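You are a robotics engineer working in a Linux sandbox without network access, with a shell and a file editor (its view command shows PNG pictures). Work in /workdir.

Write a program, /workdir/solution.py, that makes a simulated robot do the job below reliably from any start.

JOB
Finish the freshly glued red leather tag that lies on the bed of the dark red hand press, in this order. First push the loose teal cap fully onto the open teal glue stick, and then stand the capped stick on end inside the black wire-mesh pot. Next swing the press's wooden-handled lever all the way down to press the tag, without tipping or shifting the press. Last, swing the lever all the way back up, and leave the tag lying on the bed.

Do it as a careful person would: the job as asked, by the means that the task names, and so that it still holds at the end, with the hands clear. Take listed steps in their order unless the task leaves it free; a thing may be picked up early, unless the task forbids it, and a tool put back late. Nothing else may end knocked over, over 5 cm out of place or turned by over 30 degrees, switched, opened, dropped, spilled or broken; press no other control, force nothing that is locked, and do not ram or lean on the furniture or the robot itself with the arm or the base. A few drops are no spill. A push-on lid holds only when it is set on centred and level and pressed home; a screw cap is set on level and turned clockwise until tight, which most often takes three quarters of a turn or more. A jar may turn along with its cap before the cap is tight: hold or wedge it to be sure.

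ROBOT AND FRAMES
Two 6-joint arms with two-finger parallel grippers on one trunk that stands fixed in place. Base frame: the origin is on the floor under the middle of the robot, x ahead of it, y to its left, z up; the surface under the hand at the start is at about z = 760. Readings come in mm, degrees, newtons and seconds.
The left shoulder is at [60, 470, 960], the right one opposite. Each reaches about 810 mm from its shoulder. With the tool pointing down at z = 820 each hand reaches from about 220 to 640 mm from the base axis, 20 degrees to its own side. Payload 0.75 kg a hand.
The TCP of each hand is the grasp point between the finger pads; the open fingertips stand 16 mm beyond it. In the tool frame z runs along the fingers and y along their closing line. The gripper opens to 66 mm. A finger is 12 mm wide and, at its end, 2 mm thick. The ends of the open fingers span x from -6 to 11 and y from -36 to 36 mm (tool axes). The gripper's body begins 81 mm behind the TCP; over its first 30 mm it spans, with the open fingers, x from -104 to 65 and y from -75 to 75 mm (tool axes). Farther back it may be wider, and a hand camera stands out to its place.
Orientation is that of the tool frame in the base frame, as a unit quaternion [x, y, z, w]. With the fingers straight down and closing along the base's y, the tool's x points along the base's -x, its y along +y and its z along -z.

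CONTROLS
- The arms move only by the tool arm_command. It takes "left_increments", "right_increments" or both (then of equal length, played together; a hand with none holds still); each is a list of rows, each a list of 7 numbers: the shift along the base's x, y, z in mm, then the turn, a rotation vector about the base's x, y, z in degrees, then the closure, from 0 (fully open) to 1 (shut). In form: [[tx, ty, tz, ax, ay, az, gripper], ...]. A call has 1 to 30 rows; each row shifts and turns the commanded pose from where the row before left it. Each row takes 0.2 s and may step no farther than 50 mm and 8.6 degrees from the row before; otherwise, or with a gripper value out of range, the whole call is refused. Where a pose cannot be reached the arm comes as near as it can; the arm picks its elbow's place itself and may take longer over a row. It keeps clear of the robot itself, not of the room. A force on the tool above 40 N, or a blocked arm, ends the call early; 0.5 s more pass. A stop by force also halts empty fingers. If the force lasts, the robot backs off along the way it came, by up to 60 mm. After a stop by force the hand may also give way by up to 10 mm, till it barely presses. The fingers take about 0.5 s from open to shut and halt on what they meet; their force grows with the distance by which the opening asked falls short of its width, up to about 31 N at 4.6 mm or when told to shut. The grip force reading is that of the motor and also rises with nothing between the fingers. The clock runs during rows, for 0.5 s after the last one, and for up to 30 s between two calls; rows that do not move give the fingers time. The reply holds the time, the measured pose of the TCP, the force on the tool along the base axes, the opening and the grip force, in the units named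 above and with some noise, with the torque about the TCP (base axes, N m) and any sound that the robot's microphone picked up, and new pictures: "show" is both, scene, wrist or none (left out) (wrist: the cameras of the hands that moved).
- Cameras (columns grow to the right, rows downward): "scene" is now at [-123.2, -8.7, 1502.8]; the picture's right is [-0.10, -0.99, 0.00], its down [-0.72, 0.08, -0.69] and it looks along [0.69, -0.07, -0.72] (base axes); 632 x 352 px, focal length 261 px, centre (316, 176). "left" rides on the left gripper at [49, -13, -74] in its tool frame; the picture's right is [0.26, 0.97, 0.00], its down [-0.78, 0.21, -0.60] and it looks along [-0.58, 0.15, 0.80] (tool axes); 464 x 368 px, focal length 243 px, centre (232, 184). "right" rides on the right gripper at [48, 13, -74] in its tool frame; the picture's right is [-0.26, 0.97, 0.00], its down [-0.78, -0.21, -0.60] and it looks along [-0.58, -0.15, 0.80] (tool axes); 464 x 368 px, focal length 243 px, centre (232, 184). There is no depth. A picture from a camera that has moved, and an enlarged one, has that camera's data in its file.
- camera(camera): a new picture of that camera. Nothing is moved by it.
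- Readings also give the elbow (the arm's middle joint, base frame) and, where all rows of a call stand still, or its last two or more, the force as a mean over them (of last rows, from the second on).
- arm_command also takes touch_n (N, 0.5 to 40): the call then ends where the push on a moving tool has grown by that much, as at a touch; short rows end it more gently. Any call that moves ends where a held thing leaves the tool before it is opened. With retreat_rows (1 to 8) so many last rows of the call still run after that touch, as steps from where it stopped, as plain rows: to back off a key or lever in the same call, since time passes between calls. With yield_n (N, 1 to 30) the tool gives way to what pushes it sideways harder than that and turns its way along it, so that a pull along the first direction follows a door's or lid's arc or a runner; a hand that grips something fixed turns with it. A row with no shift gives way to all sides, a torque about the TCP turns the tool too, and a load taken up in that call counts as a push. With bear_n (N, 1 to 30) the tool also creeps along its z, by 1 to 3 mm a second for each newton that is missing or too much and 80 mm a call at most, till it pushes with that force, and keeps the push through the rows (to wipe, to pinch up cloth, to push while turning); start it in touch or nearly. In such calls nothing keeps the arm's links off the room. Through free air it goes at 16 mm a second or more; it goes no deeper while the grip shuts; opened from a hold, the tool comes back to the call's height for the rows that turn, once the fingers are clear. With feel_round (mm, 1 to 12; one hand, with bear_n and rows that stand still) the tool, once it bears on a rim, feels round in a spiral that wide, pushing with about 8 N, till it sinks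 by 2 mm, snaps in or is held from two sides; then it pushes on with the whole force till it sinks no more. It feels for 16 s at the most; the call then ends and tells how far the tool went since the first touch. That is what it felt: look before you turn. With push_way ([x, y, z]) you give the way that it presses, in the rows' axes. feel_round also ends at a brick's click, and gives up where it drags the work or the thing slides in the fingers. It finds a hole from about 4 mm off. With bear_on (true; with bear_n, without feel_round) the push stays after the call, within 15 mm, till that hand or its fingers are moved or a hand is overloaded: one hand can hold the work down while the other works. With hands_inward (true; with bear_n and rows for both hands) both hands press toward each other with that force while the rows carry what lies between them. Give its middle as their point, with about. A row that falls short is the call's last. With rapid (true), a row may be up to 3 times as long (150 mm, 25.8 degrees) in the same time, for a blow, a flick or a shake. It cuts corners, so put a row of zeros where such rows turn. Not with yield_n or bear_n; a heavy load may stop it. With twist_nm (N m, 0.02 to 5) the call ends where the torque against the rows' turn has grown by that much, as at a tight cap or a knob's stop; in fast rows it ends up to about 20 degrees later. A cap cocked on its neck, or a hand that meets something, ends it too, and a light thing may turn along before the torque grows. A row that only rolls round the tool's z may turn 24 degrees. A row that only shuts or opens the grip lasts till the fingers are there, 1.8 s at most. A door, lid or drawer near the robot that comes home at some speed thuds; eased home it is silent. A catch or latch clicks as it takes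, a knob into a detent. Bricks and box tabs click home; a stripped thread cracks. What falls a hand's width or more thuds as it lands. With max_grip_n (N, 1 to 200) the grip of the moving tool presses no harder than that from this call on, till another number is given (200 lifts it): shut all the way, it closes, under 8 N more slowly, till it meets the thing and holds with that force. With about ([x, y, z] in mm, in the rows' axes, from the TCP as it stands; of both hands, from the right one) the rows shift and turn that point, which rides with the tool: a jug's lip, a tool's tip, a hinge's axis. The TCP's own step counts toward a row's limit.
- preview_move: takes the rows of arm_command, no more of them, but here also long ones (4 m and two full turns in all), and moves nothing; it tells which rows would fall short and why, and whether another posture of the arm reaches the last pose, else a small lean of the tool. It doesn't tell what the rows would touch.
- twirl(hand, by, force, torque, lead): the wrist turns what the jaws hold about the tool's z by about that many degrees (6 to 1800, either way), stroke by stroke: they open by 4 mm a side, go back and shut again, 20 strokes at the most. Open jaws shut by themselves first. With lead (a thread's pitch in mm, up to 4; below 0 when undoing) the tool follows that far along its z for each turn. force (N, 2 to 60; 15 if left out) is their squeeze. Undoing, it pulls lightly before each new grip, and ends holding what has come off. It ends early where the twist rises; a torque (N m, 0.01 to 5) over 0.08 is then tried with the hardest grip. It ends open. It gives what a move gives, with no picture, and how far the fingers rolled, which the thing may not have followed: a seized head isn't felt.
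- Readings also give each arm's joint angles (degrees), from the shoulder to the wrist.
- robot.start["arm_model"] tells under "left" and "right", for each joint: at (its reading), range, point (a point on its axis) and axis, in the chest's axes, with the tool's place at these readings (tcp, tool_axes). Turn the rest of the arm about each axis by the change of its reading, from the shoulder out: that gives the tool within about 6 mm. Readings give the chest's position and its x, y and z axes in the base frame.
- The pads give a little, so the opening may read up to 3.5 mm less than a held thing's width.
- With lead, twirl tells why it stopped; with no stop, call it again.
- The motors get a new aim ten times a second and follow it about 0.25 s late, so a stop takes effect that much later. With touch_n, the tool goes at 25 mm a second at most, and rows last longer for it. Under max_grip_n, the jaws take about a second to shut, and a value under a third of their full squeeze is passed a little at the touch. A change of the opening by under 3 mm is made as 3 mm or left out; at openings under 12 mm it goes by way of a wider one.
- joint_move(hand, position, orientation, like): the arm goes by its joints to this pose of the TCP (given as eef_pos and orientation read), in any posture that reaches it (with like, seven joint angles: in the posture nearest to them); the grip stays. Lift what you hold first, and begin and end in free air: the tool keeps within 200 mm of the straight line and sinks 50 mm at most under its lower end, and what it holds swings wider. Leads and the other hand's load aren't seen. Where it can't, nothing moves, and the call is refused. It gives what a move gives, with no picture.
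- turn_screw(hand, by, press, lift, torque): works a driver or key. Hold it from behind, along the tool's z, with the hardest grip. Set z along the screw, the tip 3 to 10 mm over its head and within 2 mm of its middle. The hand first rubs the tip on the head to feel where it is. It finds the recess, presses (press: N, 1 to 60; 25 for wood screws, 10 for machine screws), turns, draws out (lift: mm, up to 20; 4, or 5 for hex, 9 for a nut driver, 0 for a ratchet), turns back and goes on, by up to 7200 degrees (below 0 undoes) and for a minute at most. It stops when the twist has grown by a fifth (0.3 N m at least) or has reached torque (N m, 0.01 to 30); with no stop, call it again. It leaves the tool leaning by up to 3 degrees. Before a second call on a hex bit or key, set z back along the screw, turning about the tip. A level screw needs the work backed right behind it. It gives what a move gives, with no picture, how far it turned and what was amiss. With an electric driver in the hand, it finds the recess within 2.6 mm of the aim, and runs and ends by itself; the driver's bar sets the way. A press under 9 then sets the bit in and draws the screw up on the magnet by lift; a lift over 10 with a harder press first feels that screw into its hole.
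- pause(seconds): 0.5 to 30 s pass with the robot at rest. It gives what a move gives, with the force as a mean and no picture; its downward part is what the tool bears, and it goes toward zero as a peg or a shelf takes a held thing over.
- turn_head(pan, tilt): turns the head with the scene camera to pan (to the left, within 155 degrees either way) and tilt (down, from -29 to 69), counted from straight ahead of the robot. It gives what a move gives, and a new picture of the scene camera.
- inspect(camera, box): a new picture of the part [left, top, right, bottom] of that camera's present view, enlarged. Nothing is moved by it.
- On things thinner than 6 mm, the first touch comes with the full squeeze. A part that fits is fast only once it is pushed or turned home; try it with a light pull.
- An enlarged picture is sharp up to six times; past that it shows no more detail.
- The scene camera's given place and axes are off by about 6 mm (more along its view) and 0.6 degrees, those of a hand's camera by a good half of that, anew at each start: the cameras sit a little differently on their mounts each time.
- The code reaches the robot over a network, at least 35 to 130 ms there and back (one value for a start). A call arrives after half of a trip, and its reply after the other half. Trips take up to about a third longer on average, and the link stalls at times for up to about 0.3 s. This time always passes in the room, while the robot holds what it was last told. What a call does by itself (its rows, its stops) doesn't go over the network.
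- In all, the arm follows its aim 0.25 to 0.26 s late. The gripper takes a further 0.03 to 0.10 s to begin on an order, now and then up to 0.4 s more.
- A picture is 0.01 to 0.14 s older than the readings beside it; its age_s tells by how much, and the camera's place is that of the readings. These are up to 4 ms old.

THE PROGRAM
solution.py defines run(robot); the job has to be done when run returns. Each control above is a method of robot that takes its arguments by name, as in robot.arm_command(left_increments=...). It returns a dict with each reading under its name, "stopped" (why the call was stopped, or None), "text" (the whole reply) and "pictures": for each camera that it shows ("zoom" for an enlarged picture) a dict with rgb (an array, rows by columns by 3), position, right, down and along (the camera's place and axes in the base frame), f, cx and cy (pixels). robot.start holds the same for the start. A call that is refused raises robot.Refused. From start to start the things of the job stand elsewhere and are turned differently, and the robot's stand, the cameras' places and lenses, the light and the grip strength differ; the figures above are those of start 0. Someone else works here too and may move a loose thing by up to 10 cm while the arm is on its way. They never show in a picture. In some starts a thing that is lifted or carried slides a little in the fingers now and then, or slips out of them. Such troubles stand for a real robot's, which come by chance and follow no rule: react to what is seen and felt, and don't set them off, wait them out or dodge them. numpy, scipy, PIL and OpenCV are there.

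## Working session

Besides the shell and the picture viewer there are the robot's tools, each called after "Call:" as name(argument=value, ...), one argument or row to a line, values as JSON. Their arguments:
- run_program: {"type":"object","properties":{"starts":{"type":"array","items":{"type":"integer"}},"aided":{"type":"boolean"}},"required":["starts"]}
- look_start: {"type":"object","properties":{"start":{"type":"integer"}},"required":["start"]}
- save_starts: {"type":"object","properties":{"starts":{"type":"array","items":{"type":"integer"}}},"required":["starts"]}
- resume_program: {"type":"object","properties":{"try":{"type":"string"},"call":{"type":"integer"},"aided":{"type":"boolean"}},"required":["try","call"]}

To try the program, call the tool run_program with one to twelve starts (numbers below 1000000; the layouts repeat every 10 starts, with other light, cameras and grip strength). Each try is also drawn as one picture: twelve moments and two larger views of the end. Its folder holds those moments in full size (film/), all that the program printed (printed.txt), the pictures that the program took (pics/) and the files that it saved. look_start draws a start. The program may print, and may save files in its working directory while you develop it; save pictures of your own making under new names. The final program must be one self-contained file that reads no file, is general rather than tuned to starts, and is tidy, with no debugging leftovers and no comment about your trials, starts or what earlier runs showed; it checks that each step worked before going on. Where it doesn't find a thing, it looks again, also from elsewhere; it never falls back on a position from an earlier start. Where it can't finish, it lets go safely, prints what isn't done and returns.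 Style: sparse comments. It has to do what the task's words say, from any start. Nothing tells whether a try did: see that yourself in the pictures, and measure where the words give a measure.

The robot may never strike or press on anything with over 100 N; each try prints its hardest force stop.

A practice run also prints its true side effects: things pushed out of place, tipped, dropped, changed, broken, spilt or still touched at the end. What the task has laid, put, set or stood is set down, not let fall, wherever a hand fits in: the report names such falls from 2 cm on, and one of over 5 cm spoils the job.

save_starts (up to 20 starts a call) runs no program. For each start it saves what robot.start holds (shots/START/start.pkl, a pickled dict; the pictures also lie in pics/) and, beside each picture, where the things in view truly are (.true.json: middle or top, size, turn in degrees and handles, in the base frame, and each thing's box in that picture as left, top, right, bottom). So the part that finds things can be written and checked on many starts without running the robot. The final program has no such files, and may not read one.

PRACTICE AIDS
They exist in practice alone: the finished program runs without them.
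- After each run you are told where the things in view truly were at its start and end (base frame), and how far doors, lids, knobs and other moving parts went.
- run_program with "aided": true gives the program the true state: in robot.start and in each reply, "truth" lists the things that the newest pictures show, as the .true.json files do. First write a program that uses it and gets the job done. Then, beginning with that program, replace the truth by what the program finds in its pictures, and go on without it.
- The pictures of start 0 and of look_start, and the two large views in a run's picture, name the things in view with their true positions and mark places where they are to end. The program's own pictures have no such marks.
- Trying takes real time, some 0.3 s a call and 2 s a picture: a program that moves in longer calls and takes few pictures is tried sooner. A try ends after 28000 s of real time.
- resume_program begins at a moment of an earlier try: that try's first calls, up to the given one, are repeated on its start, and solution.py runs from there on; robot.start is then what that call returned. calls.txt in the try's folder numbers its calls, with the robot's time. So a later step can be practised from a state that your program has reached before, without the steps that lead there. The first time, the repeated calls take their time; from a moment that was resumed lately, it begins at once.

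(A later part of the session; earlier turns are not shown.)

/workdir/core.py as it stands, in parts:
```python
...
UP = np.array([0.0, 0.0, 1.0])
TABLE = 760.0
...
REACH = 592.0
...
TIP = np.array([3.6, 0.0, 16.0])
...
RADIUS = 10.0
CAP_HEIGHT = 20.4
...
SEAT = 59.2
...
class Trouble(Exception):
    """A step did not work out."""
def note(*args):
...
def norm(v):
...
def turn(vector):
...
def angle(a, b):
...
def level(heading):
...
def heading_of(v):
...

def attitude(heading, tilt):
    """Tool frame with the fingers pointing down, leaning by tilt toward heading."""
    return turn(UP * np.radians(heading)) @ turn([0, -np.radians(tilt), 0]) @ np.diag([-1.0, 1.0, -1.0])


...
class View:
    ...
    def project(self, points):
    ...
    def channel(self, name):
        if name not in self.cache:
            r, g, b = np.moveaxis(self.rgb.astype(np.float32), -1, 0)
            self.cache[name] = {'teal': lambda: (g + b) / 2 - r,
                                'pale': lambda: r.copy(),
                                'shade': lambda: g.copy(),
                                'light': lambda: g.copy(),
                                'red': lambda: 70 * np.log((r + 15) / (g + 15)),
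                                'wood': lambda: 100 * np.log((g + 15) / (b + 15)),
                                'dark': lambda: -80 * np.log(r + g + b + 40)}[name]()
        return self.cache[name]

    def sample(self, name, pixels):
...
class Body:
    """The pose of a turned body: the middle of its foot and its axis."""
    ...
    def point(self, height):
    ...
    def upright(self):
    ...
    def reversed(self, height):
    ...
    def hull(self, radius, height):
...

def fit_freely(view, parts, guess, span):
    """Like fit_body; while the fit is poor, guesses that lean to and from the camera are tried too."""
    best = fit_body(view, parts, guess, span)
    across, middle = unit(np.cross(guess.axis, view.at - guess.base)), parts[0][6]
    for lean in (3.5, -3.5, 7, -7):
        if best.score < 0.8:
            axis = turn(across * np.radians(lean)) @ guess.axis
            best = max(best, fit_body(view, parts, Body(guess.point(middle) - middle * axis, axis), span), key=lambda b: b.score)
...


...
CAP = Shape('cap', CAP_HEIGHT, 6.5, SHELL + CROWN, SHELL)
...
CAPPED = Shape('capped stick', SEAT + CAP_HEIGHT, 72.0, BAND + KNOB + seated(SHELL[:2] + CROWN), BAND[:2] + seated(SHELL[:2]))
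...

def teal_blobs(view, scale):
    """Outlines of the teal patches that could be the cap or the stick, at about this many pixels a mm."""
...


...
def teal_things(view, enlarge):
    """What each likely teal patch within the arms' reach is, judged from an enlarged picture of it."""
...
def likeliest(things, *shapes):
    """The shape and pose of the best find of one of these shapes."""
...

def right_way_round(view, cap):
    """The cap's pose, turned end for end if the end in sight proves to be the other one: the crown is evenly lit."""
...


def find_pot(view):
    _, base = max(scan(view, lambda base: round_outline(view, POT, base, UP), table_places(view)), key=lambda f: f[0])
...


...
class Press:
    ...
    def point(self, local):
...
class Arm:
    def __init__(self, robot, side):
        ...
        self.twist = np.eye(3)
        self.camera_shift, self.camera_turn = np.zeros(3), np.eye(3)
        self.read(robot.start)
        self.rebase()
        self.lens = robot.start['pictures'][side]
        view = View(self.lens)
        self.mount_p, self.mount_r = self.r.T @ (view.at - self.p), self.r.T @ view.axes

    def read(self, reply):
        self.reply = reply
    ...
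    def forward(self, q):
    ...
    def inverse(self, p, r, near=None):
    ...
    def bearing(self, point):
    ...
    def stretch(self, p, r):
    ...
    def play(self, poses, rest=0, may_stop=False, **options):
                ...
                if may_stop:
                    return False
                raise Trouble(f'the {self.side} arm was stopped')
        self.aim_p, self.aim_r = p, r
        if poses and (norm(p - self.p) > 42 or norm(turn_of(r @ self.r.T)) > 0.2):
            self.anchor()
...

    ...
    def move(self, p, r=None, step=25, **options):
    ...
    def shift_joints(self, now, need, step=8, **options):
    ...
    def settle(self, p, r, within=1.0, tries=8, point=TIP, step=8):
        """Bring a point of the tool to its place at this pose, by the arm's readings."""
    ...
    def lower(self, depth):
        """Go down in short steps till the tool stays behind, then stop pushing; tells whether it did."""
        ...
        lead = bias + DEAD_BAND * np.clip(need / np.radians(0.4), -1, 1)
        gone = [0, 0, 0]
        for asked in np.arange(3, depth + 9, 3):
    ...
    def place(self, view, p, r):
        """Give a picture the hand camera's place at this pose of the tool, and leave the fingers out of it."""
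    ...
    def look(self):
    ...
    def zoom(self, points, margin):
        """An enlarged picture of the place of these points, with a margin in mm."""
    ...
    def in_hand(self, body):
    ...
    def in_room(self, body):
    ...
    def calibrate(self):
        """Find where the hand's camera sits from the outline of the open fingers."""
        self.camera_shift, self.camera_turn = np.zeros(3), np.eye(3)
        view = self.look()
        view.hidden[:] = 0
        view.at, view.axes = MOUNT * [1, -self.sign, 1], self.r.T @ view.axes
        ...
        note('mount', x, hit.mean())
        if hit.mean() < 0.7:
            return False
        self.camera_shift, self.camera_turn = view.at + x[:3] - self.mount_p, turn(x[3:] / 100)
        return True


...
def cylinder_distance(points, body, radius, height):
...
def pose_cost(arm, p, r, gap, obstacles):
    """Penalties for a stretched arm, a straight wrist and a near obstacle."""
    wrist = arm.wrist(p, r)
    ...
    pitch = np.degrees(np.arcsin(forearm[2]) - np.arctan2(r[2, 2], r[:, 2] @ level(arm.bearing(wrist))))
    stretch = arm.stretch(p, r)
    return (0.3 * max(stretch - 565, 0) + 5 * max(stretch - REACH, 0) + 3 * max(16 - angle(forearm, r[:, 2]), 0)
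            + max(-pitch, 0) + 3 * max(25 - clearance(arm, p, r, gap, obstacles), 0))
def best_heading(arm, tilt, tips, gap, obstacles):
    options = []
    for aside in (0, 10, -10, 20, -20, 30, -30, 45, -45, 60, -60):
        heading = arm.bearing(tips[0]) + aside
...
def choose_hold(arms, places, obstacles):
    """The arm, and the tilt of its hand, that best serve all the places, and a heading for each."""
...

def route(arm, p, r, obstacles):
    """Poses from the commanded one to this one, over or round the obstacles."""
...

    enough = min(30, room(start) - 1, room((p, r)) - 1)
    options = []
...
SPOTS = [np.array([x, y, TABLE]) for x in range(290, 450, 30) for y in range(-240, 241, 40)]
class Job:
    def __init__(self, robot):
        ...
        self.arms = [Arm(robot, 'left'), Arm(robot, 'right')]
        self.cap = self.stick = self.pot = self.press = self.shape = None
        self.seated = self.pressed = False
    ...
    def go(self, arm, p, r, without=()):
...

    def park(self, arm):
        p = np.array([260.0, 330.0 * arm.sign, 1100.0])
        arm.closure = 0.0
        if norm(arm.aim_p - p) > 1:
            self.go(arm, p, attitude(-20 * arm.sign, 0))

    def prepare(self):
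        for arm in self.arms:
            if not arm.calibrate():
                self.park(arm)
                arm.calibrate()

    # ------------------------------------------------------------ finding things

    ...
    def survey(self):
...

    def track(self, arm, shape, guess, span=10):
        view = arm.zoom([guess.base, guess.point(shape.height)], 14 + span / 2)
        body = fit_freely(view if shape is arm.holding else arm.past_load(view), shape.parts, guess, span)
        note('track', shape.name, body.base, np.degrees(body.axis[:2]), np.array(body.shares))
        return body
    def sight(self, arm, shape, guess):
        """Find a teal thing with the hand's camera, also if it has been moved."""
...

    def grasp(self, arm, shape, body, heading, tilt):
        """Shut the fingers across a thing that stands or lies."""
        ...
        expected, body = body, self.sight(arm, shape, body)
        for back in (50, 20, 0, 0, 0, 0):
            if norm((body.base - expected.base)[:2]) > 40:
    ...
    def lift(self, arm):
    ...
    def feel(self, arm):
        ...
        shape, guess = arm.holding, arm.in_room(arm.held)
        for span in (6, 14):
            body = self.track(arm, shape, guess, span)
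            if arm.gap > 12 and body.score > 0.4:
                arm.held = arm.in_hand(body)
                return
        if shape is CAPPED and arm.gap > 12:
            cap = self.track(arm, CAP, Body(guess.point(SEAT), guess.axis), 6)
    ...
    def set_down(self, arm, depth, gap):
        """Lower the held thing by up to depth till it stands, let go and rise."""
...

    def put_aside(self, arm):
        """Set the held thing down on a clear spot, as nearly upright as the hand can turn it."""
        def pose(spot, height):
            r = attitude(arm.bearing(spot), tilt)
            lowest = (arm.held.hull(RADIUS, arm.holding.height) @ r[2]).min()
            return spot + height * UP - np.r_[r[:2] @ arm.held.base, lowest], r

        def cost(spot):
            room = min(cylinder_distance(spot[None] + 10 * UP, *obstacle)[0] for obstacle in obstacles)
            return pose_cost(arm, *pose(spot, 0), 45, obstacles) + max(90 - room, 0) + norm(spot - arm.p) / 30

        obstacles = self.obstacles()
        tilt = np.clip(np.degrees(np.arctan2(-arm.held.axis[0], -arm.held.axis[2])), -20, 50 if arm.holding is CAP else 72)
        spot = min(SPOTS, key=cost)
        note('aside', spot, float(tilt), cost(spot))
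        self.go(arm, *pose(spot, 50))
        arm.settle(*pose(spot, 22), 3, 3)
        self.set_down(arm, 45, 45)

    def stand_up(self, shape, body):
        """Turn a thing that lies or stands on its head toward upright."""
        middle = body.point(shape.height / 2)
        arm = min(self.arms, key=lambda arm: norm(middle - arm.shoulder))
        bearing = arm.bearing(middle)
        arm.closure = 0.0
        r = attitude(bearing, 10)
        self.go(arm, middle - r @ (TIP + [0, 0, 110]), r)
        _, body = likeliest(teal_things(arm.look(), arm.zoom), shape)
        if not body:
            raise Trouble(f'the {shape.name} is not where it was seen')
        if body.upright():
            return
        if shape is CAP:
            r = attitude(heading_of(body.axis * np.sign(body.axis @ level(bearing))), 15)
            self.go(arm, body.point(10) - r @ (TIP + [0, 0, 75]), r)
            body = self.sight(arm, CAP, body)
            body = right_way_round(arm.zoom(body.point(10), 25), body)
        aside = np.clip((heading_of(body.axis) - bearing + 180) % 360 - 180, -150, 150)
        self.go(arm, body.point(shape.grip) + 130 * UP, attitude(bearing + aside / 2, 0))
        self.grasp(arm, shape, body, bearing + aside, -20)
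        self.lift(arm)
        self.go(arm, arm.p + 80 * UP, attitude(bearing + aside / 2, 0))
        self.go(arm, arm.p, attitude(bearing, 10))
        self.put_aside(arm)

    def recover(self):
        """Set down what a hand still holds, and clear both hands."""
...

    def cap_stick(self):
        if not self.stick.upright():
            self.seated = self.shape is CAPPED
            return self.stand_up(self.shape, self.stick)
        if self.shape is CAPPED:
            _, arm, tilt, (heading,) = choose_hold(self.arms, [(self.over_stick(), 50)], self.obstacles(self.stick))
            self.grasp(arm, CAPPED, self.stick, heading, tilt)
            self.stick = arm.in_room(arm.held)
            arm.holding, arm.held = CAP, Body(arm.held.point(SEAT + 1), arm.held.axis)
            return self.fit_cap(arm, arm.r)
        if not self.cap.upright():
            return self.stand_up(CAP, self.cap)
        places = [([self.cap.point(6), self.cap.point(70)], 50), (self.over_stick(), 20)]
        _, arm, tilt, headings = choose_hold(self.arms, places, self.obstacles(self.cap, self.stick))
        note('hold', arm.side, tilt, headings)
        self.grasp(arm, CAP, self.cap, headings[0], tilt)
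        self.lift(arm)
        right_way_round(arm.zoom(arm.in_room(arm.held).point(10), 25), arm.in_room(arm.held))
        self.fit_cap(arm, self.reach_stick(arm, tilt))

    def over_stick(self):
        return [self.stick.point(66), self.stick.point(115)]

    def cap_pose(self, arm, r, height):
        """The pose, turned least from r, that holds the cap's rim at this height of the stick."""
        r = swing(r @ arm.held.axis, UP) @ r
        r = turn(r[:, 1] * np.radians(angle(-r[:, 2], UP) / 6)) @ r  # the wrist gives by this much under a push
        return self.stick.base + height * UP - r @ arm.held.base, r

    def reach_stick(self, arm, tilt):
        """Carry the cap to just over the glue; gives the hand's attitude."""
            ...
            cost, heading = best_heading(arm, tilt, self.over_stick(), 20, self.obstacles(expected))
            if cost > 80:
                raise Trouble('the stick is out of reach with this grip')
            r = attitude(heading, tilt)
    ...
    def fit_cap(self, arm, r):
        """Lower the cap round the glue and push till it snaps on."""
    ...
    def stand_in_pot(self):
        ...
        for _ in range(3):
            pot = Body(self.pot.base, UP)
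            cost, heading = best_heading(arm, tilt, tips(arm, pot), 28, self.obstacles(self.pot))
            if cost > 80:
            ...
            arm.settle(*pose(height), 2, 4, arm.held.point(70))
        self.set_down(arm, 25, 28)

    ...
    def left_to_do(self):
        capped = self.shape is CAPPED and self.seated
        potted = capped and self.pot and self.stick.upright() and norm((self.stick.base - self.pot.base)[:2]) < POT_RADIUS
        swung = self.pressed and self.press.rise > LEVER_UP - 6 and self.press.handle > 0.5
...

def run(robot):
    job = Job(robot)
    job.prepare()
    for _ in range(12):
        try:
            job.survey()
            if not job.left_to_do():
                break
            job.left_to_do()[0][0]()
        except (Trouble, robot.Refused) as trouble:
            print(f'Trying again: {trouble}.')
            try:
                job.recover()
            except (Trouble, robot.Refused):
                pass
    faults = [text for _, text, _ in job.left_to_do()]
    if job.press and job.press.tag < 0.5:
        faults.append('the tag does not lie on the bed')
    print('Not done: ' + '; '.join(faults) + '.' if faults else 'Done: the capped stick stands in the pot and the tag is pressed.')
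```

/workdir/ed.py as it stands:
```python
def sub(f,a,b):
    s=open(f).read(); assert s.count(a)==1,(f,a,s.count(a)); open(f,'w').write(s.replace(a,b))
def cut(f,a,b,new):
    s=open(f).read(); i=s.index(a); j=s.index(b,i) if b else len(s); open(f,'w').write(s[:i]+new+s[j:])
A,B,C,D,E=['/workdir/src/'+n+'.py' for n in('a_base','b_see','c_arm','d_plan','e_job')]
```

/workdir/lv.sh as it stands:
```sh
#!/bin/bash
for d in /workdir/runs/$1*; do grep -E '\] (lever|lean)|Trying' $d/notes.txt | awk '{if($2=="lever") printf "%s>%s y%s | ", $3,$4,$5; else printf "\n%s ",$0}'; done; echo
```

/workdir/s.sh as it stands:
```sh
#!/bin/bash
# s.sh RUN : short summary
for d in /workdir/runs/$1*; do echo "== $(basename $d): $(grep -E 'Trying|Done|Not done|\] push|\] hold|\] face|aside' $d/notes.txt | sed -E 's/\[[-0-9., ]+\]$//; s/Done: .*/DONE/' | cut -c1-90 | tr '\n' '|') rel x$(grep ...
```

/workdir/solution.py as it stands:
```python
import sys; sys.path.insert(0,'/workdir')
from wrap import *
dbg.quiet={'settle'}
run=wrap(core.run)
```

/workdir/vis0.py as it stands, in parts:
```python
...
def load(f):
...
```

```bash
cd /workdir && cp -r src v/src_035 && cat runs/03[25]*/notes.txt runs/028*/notes.txt | grep '\] route' | awk '{print $NF}' | sort -n | head -12 | tr '\n' ' '; python3 - <<'E'
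from ed import *
# --- seeing
cut(B,'def right_way_round','def find_pot','''def hollow(view, cap):
    """Whether the cap's end at its crown's place is in fact the open one: a crown is smooth in colour."""
    face = np.array([cap.hull(radius, CAP_HEIGHT)[16:] for radius in np.linspace(1, 7.3, 12)])
    tints = view.sample('tint', view.project(face)).ravel()
    places = np.c_[face.reshape(-1, 3) - cap.base, np.ones(len(tints))]
    rough = np.std(tints - places @ np.linalg.lstsq(places, tints, rcond=1e-6)[0]) / (abs(tints.mean()) + 8)
    note('face', float(100 * rough), angle(view.at - cap.point(CAP_HEIGHT), cap.axis))
    return rough > 0.045


''')
sub(A,"""                                'pale': lambda""","""                                'tint': lambda: cv2.GaussianBlur((g + b) / 2 - r, (0, 0), 2),
                                'pale': lambda""")
sub(A,'''def fit_freely(view, parts, guess, span):''','''def fit_freely(view, parts, guess, span, most=7):''')
sub(A,'''guesses that lean to and from the camera are tried too."""''','''guesses that lean to and from the camera by up to most are tried too."""''')
sub(A,'''    for lean in (3.5, -3.5, 7, -7):
        if best.score < 0.8:''','''    for lean in (3.5, -3.5, 7, -7, 14, -14, 22, -22):
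        if best.score < 0.8 and abs(lean) <= most:''')
sub(A,'''def attitude(heading, tilt):''','''def between(heading, other):
    return (heading - other + 180) % 360 - 180


def attitude(heading, tilt):''')
# --- arms
sub(C,"norm(p - self.p) > 42 or","norm(p - self.p) > 60 or")
cut(C,"        gone = [0, 0, 0]","        return False\n\n    def push_in","""        gone = []
        for asked in np.arange(4, depth + 24, 4):
            self.move(*self.forward(self.inverse(start - asked * UP, r) + lead)[:2])
            gone.append(start[2] - self.p[2])
            note('advance', float(asked), gone[-1], self.force[2])
            if len(gone) > 4 and gone[-1] - gone[-4] < 2.5:
                self.bias = bias
                self.shift_joints(self.inverse(self.p, self.r), np.zeros(6))
                return True
""")
sub(C,"""        self.camera_shift, self.camera_turn = np.zeros(3), np.eye(3)
        view = self.look()
""","""        view = self.look()
""")
sub(C,"""        if hit.mean() < 0.7:
            return False
        self.camera_shift, self.camera_turn = view.at + x[:3] - self.mount_p, turn(x[3:] / 100)
        return True
""","""        self.calibrated = hit.mean() >= 0.7
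        if self.calibrated:
            self.camera_shift, self.camera_turn = view.at + x[:3] - self.mount_p, turn(x[3:] / 100)
""")
sub(C,"""        self.mount_p, self.mount_r = self.r.T @ (view.at - self.p), self.r.T @ view.axes
""","""        self.mount_p, self.mount_r = self.r.T @ (view.at - self.p), self.r.T @ view.axes
        self.calibrate()
""")
# --- planning
sub(D,'''    """Penalties for a stretched arm, a straight wrist and a near obstacle."""''','''    """Penalties for a stretched arm, a straight or doubled wrist and a near obstacle."""''')
sub(D,"""    stretch = arm.stretch(p, r)
    return (0.3 * max(stretch - 565, 0) + 5 * max(stretch - REACH, 0) + 3 * max(16 - angle(forearm, r[:, 2]), 0)""",
"""    stretch, bend = arm.stretch(p, r), angle(forearm, r[:, 2])
    return (0.3 * max(stretch - 565, 0) + 5 * max(stretch - REACH, 0) + 3 * max(16 - bend, bend - 112, 0)""")
sub(D,"45, -45, 60, -60):","45, -45, 60, -60, 80, -80):")
sub(D,"def route(arm",'''def slanted_hold(arm, ways, tips, obstacles):
    """The best of the ways (heading, tilt, penalty) to bring the fingers to a spot from this far back."""
    def cost(way):
        heading, tilt, penalty = way
        r = attitude(heading, tilt)
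        aside = abs(between(heading, arm.bearing(spot)))
        poses = max(pose_cost(arm, spot - r @ (TIP + [0, 0, back]), r, 34, obstacles) for back in backs)
        return poses + penalty + 0.1 * aside + 5 * max(aside - 115, 0)

    spot, backs = tips
    best = min(ways, key=cost)
    note('slanted', best[:2], [int(cost(way)) for way in ways])
    if cost(best) - best[2] > 95:
        raise Trouble('there is no room for the hand')
    return best[:2]


def upright_tilt(held):
    """The hand's tilt at which what it holds is upright."""
    return float(np.degrees(np.arctan2(-held.axis[0], -held.axis[2])))


def setting_tilt(shape, held):
    """The tilt at which the hand clears the table and its load comes to stand, or else to lie."""
    low, high, slack = (-38, 50, 27) if shape is CAP else (-54, 72, 6)
    tilt = upright_tilt(held)
    if not low - slack < tilt < high + slack:
        tilt -= 90 * np.sign(tilt)
    return float(np.clip(tilt, low, high))


def route(arm''')
sub(D,'''def slanted_hold(arm, ways, tips, obstacles):
    """The best of the ways (heading, tilt, penalty) to bring the fingers to a spot from this far back."""''','''def slanted_hold(arm, ways, spot, backs, obstacles):
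    """The best of the ways (heading, tilt, penalty) to point the fingers at a spot from these distances."""''')
sub(D,"    spot, backs = tips\n","")
sub(D,"""    enough = min(30,""","""    if room((p, r)) < 0:
        raise Trouble('there is no room for the hand')
    enough = min(30,""")
# --- job
cut(E,"    def park(self, arm):","    # ------------------------------------------------------------ finding things","""    def park(self, arm):
        p = np.array([260.0, 330.0 * arm.sign, 1100.0])
        arm.closure = float(bool(arm.holding))
        if norm(arm.aim_p - p) > 1:
            self.go(arm, p, attitude(-20 * arm.sign, 0))
        if not arm.calibrated and not arm.holding:
            arm.calibrate()

""")
sub(E,"    def track(self, arm, shape, guess, span=10):","    def track(self, arm, shape, guess, span=10, most=7):")
sub(E,"shape.parts, guess, span)\n        note('track'","shape.parts, guess, span, most)\n        note('track'")
cut(E,"    def grasp(self","        for back in (50, 20",'''    def approach(self, arm, shape, body, heading, tilt):
        """Point the open fingers at a thing from a little way off, and find it with the hand's camera."""
        r = attitude(heading, tilt)
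        arm.closure = 0.25 if body.upright() else 0.48
        back = 70 if shape is not CAP and body.upright() else 110
        self.go(arm, grip_point(shape, body) - r @ (TIP + [0, 0, back]), r, [self.cap if shape is CAP else self.stick])
        seen = self.sight(arm, shape, body)
        if norm((seen.base - body.base)[:2]) > 45:
            raise Trouble(f'the {shape.name} has been moved')
        return seen

    def grasp(self, arm, shape, body, heading, tilt):
        """After the approach, shut the fingers across a thing that stands or lies."""
        def direction():
            return arm.bearing(body.base) if body.upright() else heading_of(body.axis)

        def hold():
            return grip_point(shape, body), attitude(direction() + aside, tilt)

        expected, aside = body, between(heading, direction())
        if not body.upright():
            aside = 180 * round(aside / 180)
''')
sub(E,"""        for span in (6, 14):
            body = self.track(arm, shape, guess, span)
            if arm.gap > 12 and body.score > 0.4:
                arm.held = arm.in_hand(body)
                return
""","""        body = self.track(arm, shape, guess, 6)
        if body.score < 0.6:
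            body = max(body, self.track(arm, shape, guess, 16, 22), key=lambda body: body.score)
        if arm.gap > 12 and body.score > 0.4:
            arm.held = arm.in_hand(body)
            return
""")
cut(E,"    def put_aside(self","    def recover(self)",'''    def put_aside(self, arm):
        """Set the held thing down on a clear spot, standing if the hand can turn it that far."""
        def pose(spot, heading, height):
            r = attitude(heading, tilt)
            lowest = (arm.held.hull(RADIUS, arm.holding.height) @ r[2]).min()
            return spot + height * UP - np.r_[r[:2] @ arm.held.point(arm.holding.height / 2), lowest], r

        def option(spot):
            p, r = pose(spot, arm.bearing(spot), 0)
            cost, heading = best_heading(arm, tilt, [np.r_[spot[:2], (p + r @ TIP)[2]]], 45, obstacles)
            room = min(cylinder_distance(spot[None] + 10 * UP, *obstacle)[0] for obstacle in obstacles)
            return cost + max(120 - room, 0) / 2 + abs(norm(spot - arm.shoulder) - 530) / 5, spot, heading

        obstacles, tilt = self.obstacles(), setting_tilt(arm.holding, arm.held)
        cost, spot, heading = min(map(option, SPOTS), key=lambda option: option[0])
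        note('aside', spot, heading - arm.bearing(spot), tilt, cost)
        self.go(arm, np.r_[arm.aim_p[:2], max(arm.aim_p[2], TABLE + 190)], arm.aim_r)
        self.go(arm, spot + 210 * UP, attitude(arm.bearing(spot), 5))
        self.go(arm, *pose(spot, heading, 50))
        arm.settle(*pose(spot, heading, 22), 3, 3)
        self.set_down(arm, 40, 45)

    def nearest_arm(self, body):
        return min(self.arms, key=lambda arm: norm(body.base - arm.shoulder))

    def examine(self, shape, body):
        """Judge from near by which way a thing points that seems to lie."""
        if body.upright():
            return body
        arm, middle = self.nearest_arm(body), body.point(shape.middle)
        ways = [(arm.bearing(middle) + aside, 10, 0) for aside in range(-90, 91, 30)]
        r = attitude(*slanted_hold(arm, ways, middle, [130], self.obstacles(body)))
        self.go(arm, middle - r @ (TIP + [0, 0, 130]), r)
        _, seen = likeliest(teal_things(arm.look(), arm.zoom), shape)
        if not seen or seen.upright():
            self.park(arm)
            return seen or body
        seen = Body(middle - shape.middle * seen.axis, seen.axis)
        if shape is CAP:
            ways = [(heading_of(k * seen.axis), tilt, 30 - tilt) for k in (1, -1) for tilt in (30, 15)]
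            heading, tilt = slanted_hold(arm, ways, middle, [110], self.obstacles(body))
            seen = seen.reversed(CAP_HEIGHT) if seen.axis @ level(heading) > 0 else seen
            close = self.approach(arm, CAP, seen, heading, tilt)
            seen = seen.reversed(CAP_HEIGHT) if hollow(arm.zoom(close.point(10), 25), close) else seen
        return seen

    def stand_up(self, shape, body):
        """Turn a lying thing upright, or a cap that stands on its head onto its side."""
        arm = self.nearest_arm(body)
        if body.upright():
            ways = [(arm.bearing(body.base) + aside, tilt, 0) for aside in range(-90, 91, 30) for tilt in (-22, 40)]
        else:
            ways = [(heading_of(body.axis), tilt, 50 * (tilt > -20)) for tilt in (-22, -30, 0, 15, 30)]
            ways += [(heading_of(-body.axis), tilt, 50 * (tilt < 40)) for tilt in (40, 15, 0, -15)]
        hold = slanted_hold(arm, ways, grip_point(shape, body), (0, 40, 110), self.obstacles(body))
        self.grasp(arm, shape, self.approach(arm, shape, body, *hold), *hold)
        self.lift(arm)
        if body.upright():
            arm.held = arm.held.reversed(CAP_HEIGHT)
        self.put_aside(arm)

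    def take_stick(self, places=()):
        """Grip the standing stick with the hand and tilt that also serve the other places."""
        def tips(arm):
            return [([self.stick.point(self.shape.grip), self.stick.point(130)], 50), *(place(arm) for place in places)]

        options = [choose_hold([arm], tips(arm), self.obstacles(self.stick, *[self.pot] * len(places))) for arm in self.arms]
        _, arm, tilt, (heading, *_) = min(options, key=lambda option: option[0])
        note('hold', arm.side, tilt, heading)
        self.grasp(arm, self.shape, self.approach(arm, self.shape, self.stick, heading, tilt), heading, tilt)
        return arm

''')
sub(B,"def teal_blobs(view",'''def grip_point(shape, body):
    return body.point(shape.grip) if body.upright() else body.point(max(shape.grip, 10)) - 3 * UP


def teal_blobs(view''')
cut(E,"    def cap_stick(self):","    def over_stick(self)",'''    def cap_stick(self):
        self.stick = self.examine(self.shape, self.stick)
        if not self.stick.upright():
            return self.stand_up(self.shape, self.stick)
        if self.shape is CAPPED:
            arm = self.take_stick()
            self.stick = arm.in_room(arm.held)
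            arm.holding, arm.held = CAP, Body(arm.held.point(SEAT + 1), arm.held.axis)
            return self.fit_cap(arm, arm.r)
        if norm((self.cap.point(10) - self.stick.base)[:2]) < 58:
            arm = self.take_stick()
            self.lift(arm)
            return self.put_aside(arm)
        self.cap = self.examine(CAP, self.cap)
        if not self.cap.upright():
            return self.stand_up(CAP, self.cap)
        places = [([self.cap.point(6), self.cap.point(70)], 50), (self.over_stick(), 20)]
        _, arm, tilt, (heading, _) = choose_hold(self.arms, places, self.obstacles(self.cap, self.stick))
        note('hold', arm.side, tilt, heading)
        cap = self.approach(arm, CAP, self.cap, heading, tilt)
        if hollow(arm.zoom(cap.point(10), 25), cap):
            self.park(arm)
            return self.stand_up(CAP, self.cap)
        self.grasp(arm, CAP, cap, heading, tilt)
        self.lift(arm)
        self.fit_cap(arm, self.reach_stick(arm, tilt))

''')
cut(E,"        if not self.stick.upright():\n            return self.stand_up(CAPPED","        self.lift(arm)\n        for _ in range(3):\n            pot =",'''        self.stick = self.examine(CAPPED, self.stick)
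        if not self.stick.upright():
            return self.stand_up(CAPPED, self.stick)
        arm = self.take_stick([lambda arm: (tips(arm, self.pot), 28)])
''')
sub(E,"            pot = Body(self.pot.base, UP)\n","            pot, tilt = Body(self.pot.base, UP), upright_tilt(arm.held)\n")
sub(E,"            if cost > 80:\n                raise Trouble('the pot is out","            if cost > 80 or not -5 < tilt < 52:\n                raise Trouble('the pot is out")
sub(E,"        self.set_down(arm, 25, 28)","        self.set_down(arm, 20, 28)")
sub(E,"capped and self.pot and self.stick.upright()","capped and self.pot and self.stick and self.stick.upright()")
cut(E,"def run(robot):","    faults =",'''def run(robot):
    job = Job(robot)
    troubles = []
    for rounds_left in range(14, -1, -1):
        try:
            job.survey()
            if not job.left_to_do() or not rounds_left:
                break
            job.left_to_do()[0][0]()
            troubles.clear()
        except (Trouble, robot.Refused) as trouble:
            print(f'Trouble: {trouble}.')
            troubles.append(trouble)
            try:
                job.recover()
            except (Trouble, robot.Refused) as trouble:
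                print(f'Trouble: {trouble}.')
            if len(troubles) > 4:
                break
''')
E
sed -i 's/Trying/Trouble/' s.sh lv.sh; python3 build.py fault
cat > v/t9.py <<'E'
import sys; sys.path.insert(0,'/workdir')
from rep import *
R={}
for run,i,tilt,view,g in pickle.load(open('/workdir/v/faces.pkl','rb')):
    got=[]; core.note=lambda *a:got.append(a); view.cache={}
    if (view.at-g.point(10))@g.axis<0: g=g.reversed(CAP_HEIGHT)
    cap=fit_freely(view,CAP.parts,g,6); hollow(view,cap)
    if got[-1][2]<72: R.setdefault(tilt,[]).append('%.1f(%d)'%got[-1][1:])
for k in R: print(k,' '.join(R[k]))
E
python3 v/t9.py
```

```text
24.96 25.08 25.11 25.33 25.49 25.55 25.58 25.86 25.87 25.88 25.88 25.96 1387 lines
180 8.1(42) 8.9(44) 8.5(44) 8.3(44) 8.6(42) 8.2(44) 8.0(43) 8.5(43) 3.6(50) 3.4(53) 3.4(61) 3.8(65) 3.7(66) 11.5(31) 11.7(34) 10.4(40) 6.4(47)
0 0.4(26) 1.1(32) 1.4(38) 2.5(43) 0.5(31) 0.5(34) 0.8(40) 1.2(47) 0.8(31) 0.8(32) 1.1(36) 2.1(41) 0.7(32) 1.2(32) 1.6(37) 2.5(44) 0.3(28) 1.0(34) 1.3(39) 2.0(47) 0.5(26) 0.6(30) 0.9(36) 1.4(42) 0.6(30) 1.4(33) 1.5(40) 2.5(46) 2.8(46) 0.5(24) 0.9(32) 1.3(38) 2.1(45) 2.0(45)
90 50.1(65) 46.9(60)Traceback (most recent call last):
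  File "<stdin>", line 16, in <module>
  File "/workdir/ed.py", line 2, in sub
    s=open(f).read(); assert s.count(a)==1,(f,a,s.count(a)); open(f,'w').write(s.replace(a,b))
                             ^^^^^^^^^^^^^
AssertionError: ('/workdir/src/a_base.py', 'def fit_freely(view, parts, guess, span):', 0)
```

```bash
cd /workdir && ls -t /tmp/bash_jobs.$UID | head -3; d=/tmp/bash_jobs.$UID/$(ls -t /tmp/bash_jobs.$UID | sed -n 2p); ls -la $d; grep -n 'def fit_freely' src/*.py
```

```text
b5f0e4232d16
total 12
drwx------ 3 agent agent 4096 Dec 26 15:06 .
drwxrwxrwt 4 root  root  4096 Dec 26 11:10 ..
drwx------ 2 agent agent 4096 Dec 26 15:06 b5f0e4232d16
src/b_see.py:61:def fit_freely(view, parts, guess, span):
```

```bash
cd /workdir && cat > ed.py <<'E'
def sub(f,a,b):
    s=open(f).read()
    if s.count(a)!=1: print('SUB FAILED',f[-10:],s.count(a),repr(a[:70])); return
    open(f,'w').write(s.replace(a,b))
def cut(f,a,b,new):
    s=open(f).read()
    try: i=s.index(a); j=s.index(b,i) if b else len(s)
    except ValueError: print('CUT FAILED',f[-10:],repr(a[:70])); return
    open(f,'w').write(s[:i]+new+s[j:])
A,B,C,D,E=['/workdir/src/'+n+'.py' for n in('a_base','b_see','c_arm','d_plan','e_job')]
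E
cat > v/e1.py <<'E'
from ed import *
sub(B,'rough > 0.045','rough > 0.025')
sub(B,'''def fit_freely(view, parts, guess, span):''','''def fit_freely(view, parts, guess, span, most=7):''')
sub(B,'''guesses that lean to and from the camera are tried too."""''','''guesses that lean to and from the camera by up to most are tried too."""''')
sub(B,'''    for lean in (3.5, -3.5, 7, -7):
        if best.score < 0.8:''','''    for lean in (3.5, -3.5, 7, -7, 14, -14, 22, -22):
        if best.score < 0.8 and abs(lean) <= most:''')
sub(A,'''def attitude(heading, tilt):''','''def between(heading, other):
    return (heading - other + 180) % 360 - 180


def attitude(heading, tilt):''')
sub(C,"norm(p - self.p) > 42 or","norm(p - self.p) > 60 or")
cut(C,"        gone = [0, 0, 0]","        return False\n\n    def push_in","""        gone = []
        for asked in np.arange(4, depth + 24, 4):
            self.move(*self.forward(self.inverse(start - asked * UP, r) + lead)[:2])
            gone.append(start[2] - self.p[2])
            note('advance', float(asked), gone[-1], self.force[2])
            if len(gone) > 4 and gone[-1] - gone[-4] < 2.5:
                self.bias = bias
                self.shift_joints(self.inverse(self.p, self.r), np.zeros(6))
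                return True
""")
sub(C,"""        self.camera_shift, self.camera_turn = np.zeros(3), np.eye(3)
        view = self.look()
""","""        view = self.look()
""")
sub(C,"""        if hit.mean() < 0.7:
            return False
        self.camera_shift, self.camera_turn = view.at + x[:3] - self.mount_p, turn(x[3:] / 100)
        return True
""","""        self.calibrated = hit.mean() >= 0.7
        if self.calibrated:
            self.camera_shift, self.camera_turn = view.at + x[:3] - self.mount_p, turn(x[3:] / 100)
""")
sub(C,"""        self.mount_p, self.mount_r = self.r.T @ (view.at - self.p), self.r.T @ view.axes
""","""        self.mount_p, self.mount_r = self.r.T @ (view.at - self.p), self.r.T @ view.axes
        self.calibrated = False
""")
sub(D,'''    """Penalties for a stretched arm, a straight wrist and a near obstacle."""''','''    """Penalties for a stretched arm, a straight or doubled wrist and a near obstacle."""''')
sub(D,"""    stretch = arm.stretch(p, r)
    return (0.3 * max(stretch - 565, 0) + 5 * max(stretch - REACH, 0) + 3 * max(16 - angle(forearm, r[:, 2]), 0)""",
"""    stretch, bend = arm.stretch(p, r), angle(forearm, r[:, 2])
    return (0.3 * max(stretch - 565, 0) + 5 * max(stretch - REACH, 0) + 3 * max(16 - bend, bend - 112, 0)""")
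sub(D,"45, -45, 60, -60):","45, -45, 60, -60, 80, -80):")
sub(D,"def route(arm",'''def slanted_hold(arm, ways, spot, backs, obstacles):
    """The best of the ways (heading, tilt, penalty) to point the fingers at a spot from these distances."""
    def cost(way):
        heading, tilt, penalty = way
        r = attitude(heading, tilt)
        aside = abs(between(heading, arm.bearing(spot)))
        poses = max(pose_cost(arm, spot - r @ (TIP + [0, 0, back]), r, 34, obstacles) for back in backs)
        return poses + penalty + 0.1 * aside + 5 * max(aside - 115, 0)

    best = min(ways, key=cost)
    note('slanted', np.array(best[:2]), [int(cost(way)) for way in ways])
    if cost(best) - best[2] > 95:
        raise Trouble('there is no room for the hand')
    return best[:2]


def upright_tilt(held):
    """The hand's tilt at which what it holds is upright."""
    return float(np.degrees(np.arctan2(-held.axis[0], -held.axis[2])))


def setting_tilt(shape, held):
    """The tilt at which the hand clears the table and its load comes to stand, or else to lie."""
    low, high, slack = (-38, 50, 27) if shape is CAP else (-54, 72, 6)
    tilt = upright_tilt(held)
    if not low - slack < tilt < high + slack:
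        tilt -= 90 * np.sign(tilt)
    return float(np.clip(tilt, low, high))


def route(arm''')
sub(D,"""    enough = min(30,""","""    if room((p, r)) < 0:
        raise Trouble('there is no room for the hand')
    enough = min(30,""")
cut(E,"    def park(self, arm):","    # ------------------------------------------------------------ finding things","""    def park(self, arm):
        p = np.array([260.0, 330.0 * arm.sign, 1100.0])
        arm.closure = float(bool(arm.holding))
        if norm(arm.aim_p - p) > 1:
            self.go(arm, p, attitude(-20 * arm.sign, 0))
        if not arm.calibrated and not arm.holding:
            arm.calibrate()

""")
sub(E,"""        self.cap = self.stick = self.pot""","""        for arm in self.arms:
            arm.calibrate()
        self.cap = self.stick = self.pot""")
sub(E,"    def track(self, arm, shape, guess, span=10):","    def track(self, arm, shape, guess, span=10, most=7):")
sub(E,"shape.parts, guess, span)\n        note('track'","shape.parts, guess, span, most)\n        note('track'")
cut(E,"    def grasp(self","        for back in (50, 20",'''    def approach(self, arm, shape, body, heading, tilt):
        """Point the open fingers at a thing from a little way off, and find it with the hand's camera."""
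        r = attitude(heading, tilt)
        arm.closure = 0.25 if body.upright() else 0.48
        back = 70 if shape is not CAP and body.upright() else 110
        self.go(arm, grip_point(shape, body) - r @ (TIP + [0, 0, back]), r, [self.cap if shape is CAP else self.stick])
        seen = self.sight(arm, shape, body)
        if norm((seen.base - body.base)[:2]) > 45:
            raise Trouble(f'the {shape.name} has been moved')
        return seen

    def grasp(self, arm, shape, body, heading, tilt):
        """After the approach, shut the fingers across a thing that stands or lies."""
        def direction():
            return arm.bearing(body.base) if body.upright() else heading_of(body.axis)

        def hold():
            return grip_point(shape, body), attitude(direction() + aside, tilt)

        expected, aside = body, between(heading, direction())
        if not body.upright():
            aside = 180 * round(aside / 180)
''')
sub(E,"""        for span in (6, 14):
            body = self.track(arm, shape, guess, span)
            if arm.gap > 12 and body.score > 0.4:
                arm.held = arm.in_hand(body)
                return
""","""        body = self.track(arm, shape, guess, 6)
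        if body.score < 0.6:
            body = max(body, self.track(arm, shape, guess, 16, 22), key=lambda body: body.score)
        if arm.gap > 12 and body.score > 0.4:
            arm.held = arm.in_hand(body)
            return
""")
cut(E,"    def put_aside(self","    def recover(self)",'''    def put_aside(self, arm):
        """Set the held thing down on a clear spot, standing if the hand can turn it that far."""
        def pose(spot, heading, height):
            r = attitude(heading, tilt)
            lowest = (arm.held.hull(RADIUS, arm.holding.height) @ r[2]).min()
            return spot + height * UP - np.r_[r[:2] @ arm.held.point(arm.holding.height / 2), lowest], r

        def option(spot):
            p, r = pose(spot, arm.bearing(spot), 0)
            cost, heading = best_heading(arm, tilt, [np.r_[spot[:2], (p + r @ TIP)[2]]], 45, obstacles)
            room = min(cylinder_distance(spot[None] + 10 * UP, *obstacle)[0] for obstacle in obstacles)
            return cost + max(120 - room, 0) / 2 + abs(norm(spot - arm.shoulder) - 530) / 5, spot, heading

        obstacles, tilt = self.obstacles(), setting_tilt(arm.holding, arm.held)
        cost, spot, heading = min(map(option, SPOTS), key=lambda option: option[0])
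        note('aside', spot, heading - arm.bearing(spot), tilt, cost)
        self.go(arm, np.r_[arm.aim_p[:2], max(arm.aim_p[2], TABLE + 190)], arm.aim_r)
        self.go(arm, spot + 210 * UP, attitude(arm.bearing(spot), 5))
        self.go(arm, *pose(spot, heading, 50))
        arm.settle(*pose(spot, heading, 22), 3, 3)
        self.set_down(arm, 40, 45)

    def nearest_arm(self, body):
        return min(self.arms, key=lambda arm: norm(body.base - arm.shoulder))

    def examine(self, shape, body):
        """Judge from near by which way a thing points that seems to lie."""
        arm, middle = self.nearest_arm(body), body.point(shape.middle)
        ways = [(arm.bearing(middle) + aside, 10, 0) for aside in range(-90, 91, 30)]
        r = attitude(*slanted_hold(arm, ways, middle, [130], self.obstacles(body)))
        self.go(arm, middle - r @ (TIP + [0, 0, 130]), r)
        _, seen = likeliest(teal_things(arm.look(), arm.zoom), shape)
        if not seen or seen.upright():
            self.park(arm)
            return seen or body
        seen = Body(middle - shape.middle * seen.axis, seen.axis)
        if shape is CAP:
            ways = [(heading_of(k * seen.axis), tilt, 30 - tilt) for k in (1, -1) for tilt in (30, 15)]
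            heading, tilt = slanted_hold(arm, ways, middle, [110], self.obstacles(body))
            seen = seen.reversed(CAP_HEIGHT) if seen.axis @ level(heading) > 0 else seen
            close = self.approach(arm, CAP, seen, heading, tilt)
            seen = seen.reversed(CAP_HEIGHT) if hollow(arm.zoom(close.point(10), 25), close) else seen
        return seen

    def stand_up(self, shape, body):
        """Turn a lying thing upright, or a cap that stands on its head onto its side."""
        arm = self.nearest_arm(body)
        if body.upright():
            ways = [(arm.bearing(body.base) + aside, tilt, 0) for aside in range(-90, 91, 30) for tilt in (-22, 40)]
        else:
            ways = [(heading_of(body.axis), tilt, 50 * (tilt > -20)) for tilt in (-22, -30, 0, 15, 30)]
            ways += [(heading_of(-body.axis), tilt, 50 * (tilt < 40)) for tilt in (40, 15, 0, -15)]
        hold = slanted_hold(arm, ways, grip_point(shape, body), (0, 40, 110), self.obstacles(body))
        self.grasp(arm, shape, self.approach(arm, shape, body, *hold), *hold)
        self.lift(arm)
        if body.upright():
            arm.held = arm.held.reversed(CAP_HEIGHT)
        self.put_aside(arm)

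    def take_stick(self, places=()):
        """Grip the standing stick with the hand and tilt that also serve the other places."""
        def tips(arm):
            return [([self.stick.point(self.shape.grip), self.stick.point(130)], 50), *(place(arm) for place in places)]

        options = [choose_hold([arm], tips(arm), self.obstacles(self.stick, *[self.pot] * len(places))) for arm in self.arms]
        _, arm, tilt, (heading, *_) = min(options, key=lambda option: option[0])
        note('hold', arm.side, tilt, heading)
        self.grasp(arm, self.shape, self.approach(arm, self.shape, self.stick, heading, tilt), heading, tilt)
        return arm

''')
sub(B,"def teal_blobs(view",'''def grip_point(shape, body):
    return body.point(shape.grip) if body.upright() else body.point(max(shape.grip, 10)) - 3 * UP


def teal_blobs(view''')
cut(E,"    def cap_stick(self):","    def over_stick(self)",'''    def cap_stick(self):
        if not self.stick_stands():
            return self.stand_up(self.shape, self.stick)
        if self.shape is CAPPED:
            arm = self.take_stick()
            self.stick = arm.in_room(arm.held)
            arm.holding, arm.held = CAP, Body(arm.held.point(SEAT + 1), arm.held.axis)
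            return self.fit_cap(arm, arm.r)
        if norm((self.cap.point(10) - self.stick.base)[:2]) < 58:
            arm = self.take_stick()
            self.lift(arm)
            return self.put_aside(arm)
        if not self.cap.upright():
            self.cap = self.examine(CAP, self.cap)
        if not self.cap.upright():
            return self.stand_up(CAP, self.cap)
        places = [([self.cap.point(6), self.cap.point(70)], 50), (self.over_stick(), 20)]
        _, arm, tilt, (heading, _) = choose_hold(self.arms, places, self.obstacles(self.cap, self.stick))
        note('hold', arm.side, tilt, heading)
        cap = self.approach(arm, CAP, self.cap, heading, tilt)
        if hollow(arm.zoom(cap.point(10), 25), cap):
            self.park(arm)
            return self.stand_up(CAP, self.cap)
        self.grasp(arm, CAP, cap, heading, tilt)
        self.lift(arm)
        self.fit_cap(arm, self.reach_stick(arm, tilt))

    def stick_stands(self):
        if not self.stick.upright():
            self.stick = self.examine(self.shape, self.stick)
        return self.stick.upright()

''')
cut(E,"        if not self.stick.upright():\n            return self.stand_up(CAPPED","        self.lift(arm)\n        for _ in range(3):\n            pot =",'''        if not self.stick_stands():
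            return self.stand_up(CAPPED, self.stick)
        arm = self.take_stick([lambda arm: (tips(arm, self.pot), 28)])
''')
sub(E,"            pot = Body(self.pot.base, UP)\n","            pot, tilt = Body(self.pot.base, UP), upright_tilt(arm.held)\n")
sub(E,"            if cost > 80:\n                raise Trouble('the pot is out","            if cost > 80 or not -5 < tilt < 52:\n                raise Trouble('the pot is out")
sub(E,"        self.set_down(arm, 25, 28)","        self.set_down(arm, 20, 28)")
sub(E,"capped and self.pot and self.stick.upright()","capped and self.pot and self.stick and self.stick.upright()")
cut(E,"def run(robot):","    faults =",'''def run(robot):
    job = Job(robot)
    failures = 0
    for rounds_left in range(14, -1, -1):
        try:
            job.survey()
            if not job.left_to_do() or not rounds_left or failures > 3:
                break
            job.left_to_do()[0][0]()
            failures = 0
        except (Trouble, robot.Refused) as trouble:
            print(f'Trouble: {trouble}.')
            failures += 1
            try:
                job.recover()
            except (Trouble, robot.Refused) as trouble:
                print(f'Trouble: {trouble}.')
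            if failures > 4:
                break
''')
E
PYTHONPATH=. python3 v/e1.py; python3 build.py fault; python3 -m pyflakes core.py 2>&1 | head
cat > v/faults.json <<'E'
{"200":[["drop","cap",2,0.5]],
 "203":[["drop","cap",2,0.7]],
 "208":[["drop","capped stick",1,0.9]]}
E
```

```text
1471 lines
python3.13: No module named pyflakes
```

Call:
run_program(
  starts=[200,203,208],
  aided=true,
)

```text
start 200: the program ran to its end; ended at 258 s after 216 calls; force stops 0; side effects: none; picture: runs/036_start200/film.png
truly, at the start (base frame, mm): glue stick middle [470.0, -64.0, 797.0], turned 147.0 degrees; tool pot middle [571.0, -29.0, 809.0], turned 40.0 degrees; press lever middle [491.0, 100.0, 902.0], turned to -48.0 degrees (shut -48.0, open 1.0); glue cap middle [430.0, -150.0, 770.0], turned -90.0 degrees; red leather blank middle [498.0, 100.0, 791.0], turned -90.0 degrees; embossing press middle [467.0, 100.0, 792.0], turned -90.0 degrees; torn envelope middle [547.0, -190.0, 782.0], turned -90.0 degrees
truly, at the end (base frame, mm): glue stick middle [588.0, -13.0, 801.0], turned 163.0 degrees; tool pot middle [569.0, -28.0, 809.0], turned 40.0 degrees; press lever middle [491.0, 100.0, 902.0], turned to -48.0 degrees (shut -48.0, open 1.0); microfibre cloth middle [387.0, 483.0, 763.0], its own corners [[265.0, 609.0, 763.0], [260.0, 370.0, 764.0], [502.0, 363.0, 763.0], [506.0, 602.0, 763.0]], 100% lying open; purple gem jar middle [542.0, -247.0, 782.0], turned -90.0 degrees; gold star snap box middle [557.0, -355.0, 773.0], turned -91.0 degrees; ribbon slide middle [557.0, -302.0, 763.0], turned -90.0 degrees
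truly, parts that move: press lever turns from -48 (shut) to 1 (open) degrees: -48 at the start, -48 to 0.3 on the way, -48 at the end; organiser lid turns from 0 (shut) to 144 (open) degrees: 144.1 at the start, 144.1 to 144.1 on the way, 144.1 at the end

start 203: the program ran to its end; ended at 218 s after 175 calls; force stops 0; side effects: none; picture: runs/036_start203/film.png
truly, at the start (base frame, mm): glue stick middle [465.0, -86.0, 797.0], turned 156.0 degrees; tool pot middle [589.0, -89.0, 809.0], turned -29.0 degrees; press lever middle [491.0, 100.0, 902.0], turned to -48.0 degrees (shut -48.0, open 1.0); glue cap middle [430.0, -150.0, 770.0], turned -90.0 degrees; red leather blank middle [498.0, 100.0, 791.0], turned -90.0 degrees; embossing press middle [467.0, 100.0, 792.0], turned -90.0 degrees; torn envelope middle [547.0, -190.0, 782.0], turned -90.0 degrees
truly, at the end (base frame, mm): glue stick middle [608.0, -78.0, 801.0], turned 149.0 degrees; tool pot middle [589.0, -89.0, 809.0], turned -29.0 degrees; press lever middle [491.0, 100.0, 902.0], turned to -48.0 degrees (shut -48.0, open 1.0); microfibre cloth middle [387.0, 483.0, 763.0], its own corners [[265.0, 609.0, 763.0], [260.0, 370.0, 764.0], [502.0, 363.0, 763.0], [506.0, 601.0, 763.0]], 100% lying open; eyelet pot lid middle [549.0, -411.0, 788.0], turned -90.0 degrees; purple gem jar middle [542.0, -247.0, 782.0], turned -90.0 degrees; gold star snap box middle [557.0, -355.0, 773.0], turned -91.0 degrees; red leather blank middle [498.0, 100.0, 791.0], turned -90.0 degrees
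truly, parts that move: press lever turns from -48 (shut) to 1 (open) degrees: -48 at the start, -48 to 0.2 on the way, -48 at the end; teal setter grip slides from 0 (shut) to 40 (open) mm: -0 at the start, -0 to -0 on the way, -0 at the end; red setter grip slides from 0 (shut) to 40 (open) mm: -0 at the start, -0 to -0 on the way, -0 at the end; organiser lid turns from 0 (shut) to 144 (open) degrees: 144.1 at the start, 144.1 to 144.1 on the way, 144.1 at the end

start 208: the program ran to its end; ended at 208 s after 169 calls; force stops 0; side effects: none; picture: runs/036_start208/film.png
truly, at the start (base frame, mm): glue stick middle [353.0, -113.0, 797.0], turned 70.0 degrees; tool pot middle [454.0, -46.0, 809.0], turned 67.0 degrees; press lever middle [491.0, 100.0, 902.0], turned to -48.0 degrees (shut -48.0, open 1.0); glue cap middle [430.0, -150.0, 770.0], turned -90.0 degrees; red leather blank middle [498.0, 100.0, 791.0], turned -90.0 degrees; embossing press middle [467.0, 100.0, 792.0], turned -90.0 degrees; torn envelope middle [547.0, -190.0, 782.0], turned -90.0 degrees; purple gem jar middle [542.0, -247.0, 782.0], turned -90.0 degrees; topaz gem jar middle [562.0, -247.0, 782.0], turned -90.0 degrees
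truly, at the end (base frame, mm): glue stick middle [461.0, -38.0, 801.0], turned 68.0 degrees; tool pot middle [454.0, -46.0, 809.0], turned 67.0 degrees; press lever middle [491.0, 100.0, 902.0], turned to -48.0 degrees (shut -48.0, open 1.0); microfibre cloth middle [387.0, 483.0, 763.0], its own corners [[265.0, 609.0, 763.0], [260.0, 370.0, 764.0], [502.0, 363.0, 763.0], [506.0, 602.0, 763.0]], 100% lying open; purple gem jar middle [542.0, -247.0, 782.0], turned -90.0 degrees; gold star snap box middle [557.0, -355.0, 773.0], turned -91.0 degrees; glue cap middle [461.0, -38.0, 833.0], turned -81.0 degrees; ribbon slide middle [557.0, -302.0, 763.0], turned -90.0 degrees; topaz gem jar middle [562.0, -247.0, 782.0], turned -90.0 degrees; torn envelope middle [547.0, -190.0, 782.0], turned -90.0 degrees
truly, parts that move: press lever turns from -48 (shut) to 1 (open) degrees: -48 at the start, -48 to 0.3 on the way, -48 at the end; teal setter grip slides from 0 (shut) to 40 (open) mm: -0 at the start, -0 to -0 on the way, -0 at the end; organiser lid turns from 0 (shut) to 144 (open) degrees: 144.1 at the start, 144.1 to 144.1 on the way, 144.1 at the end
```

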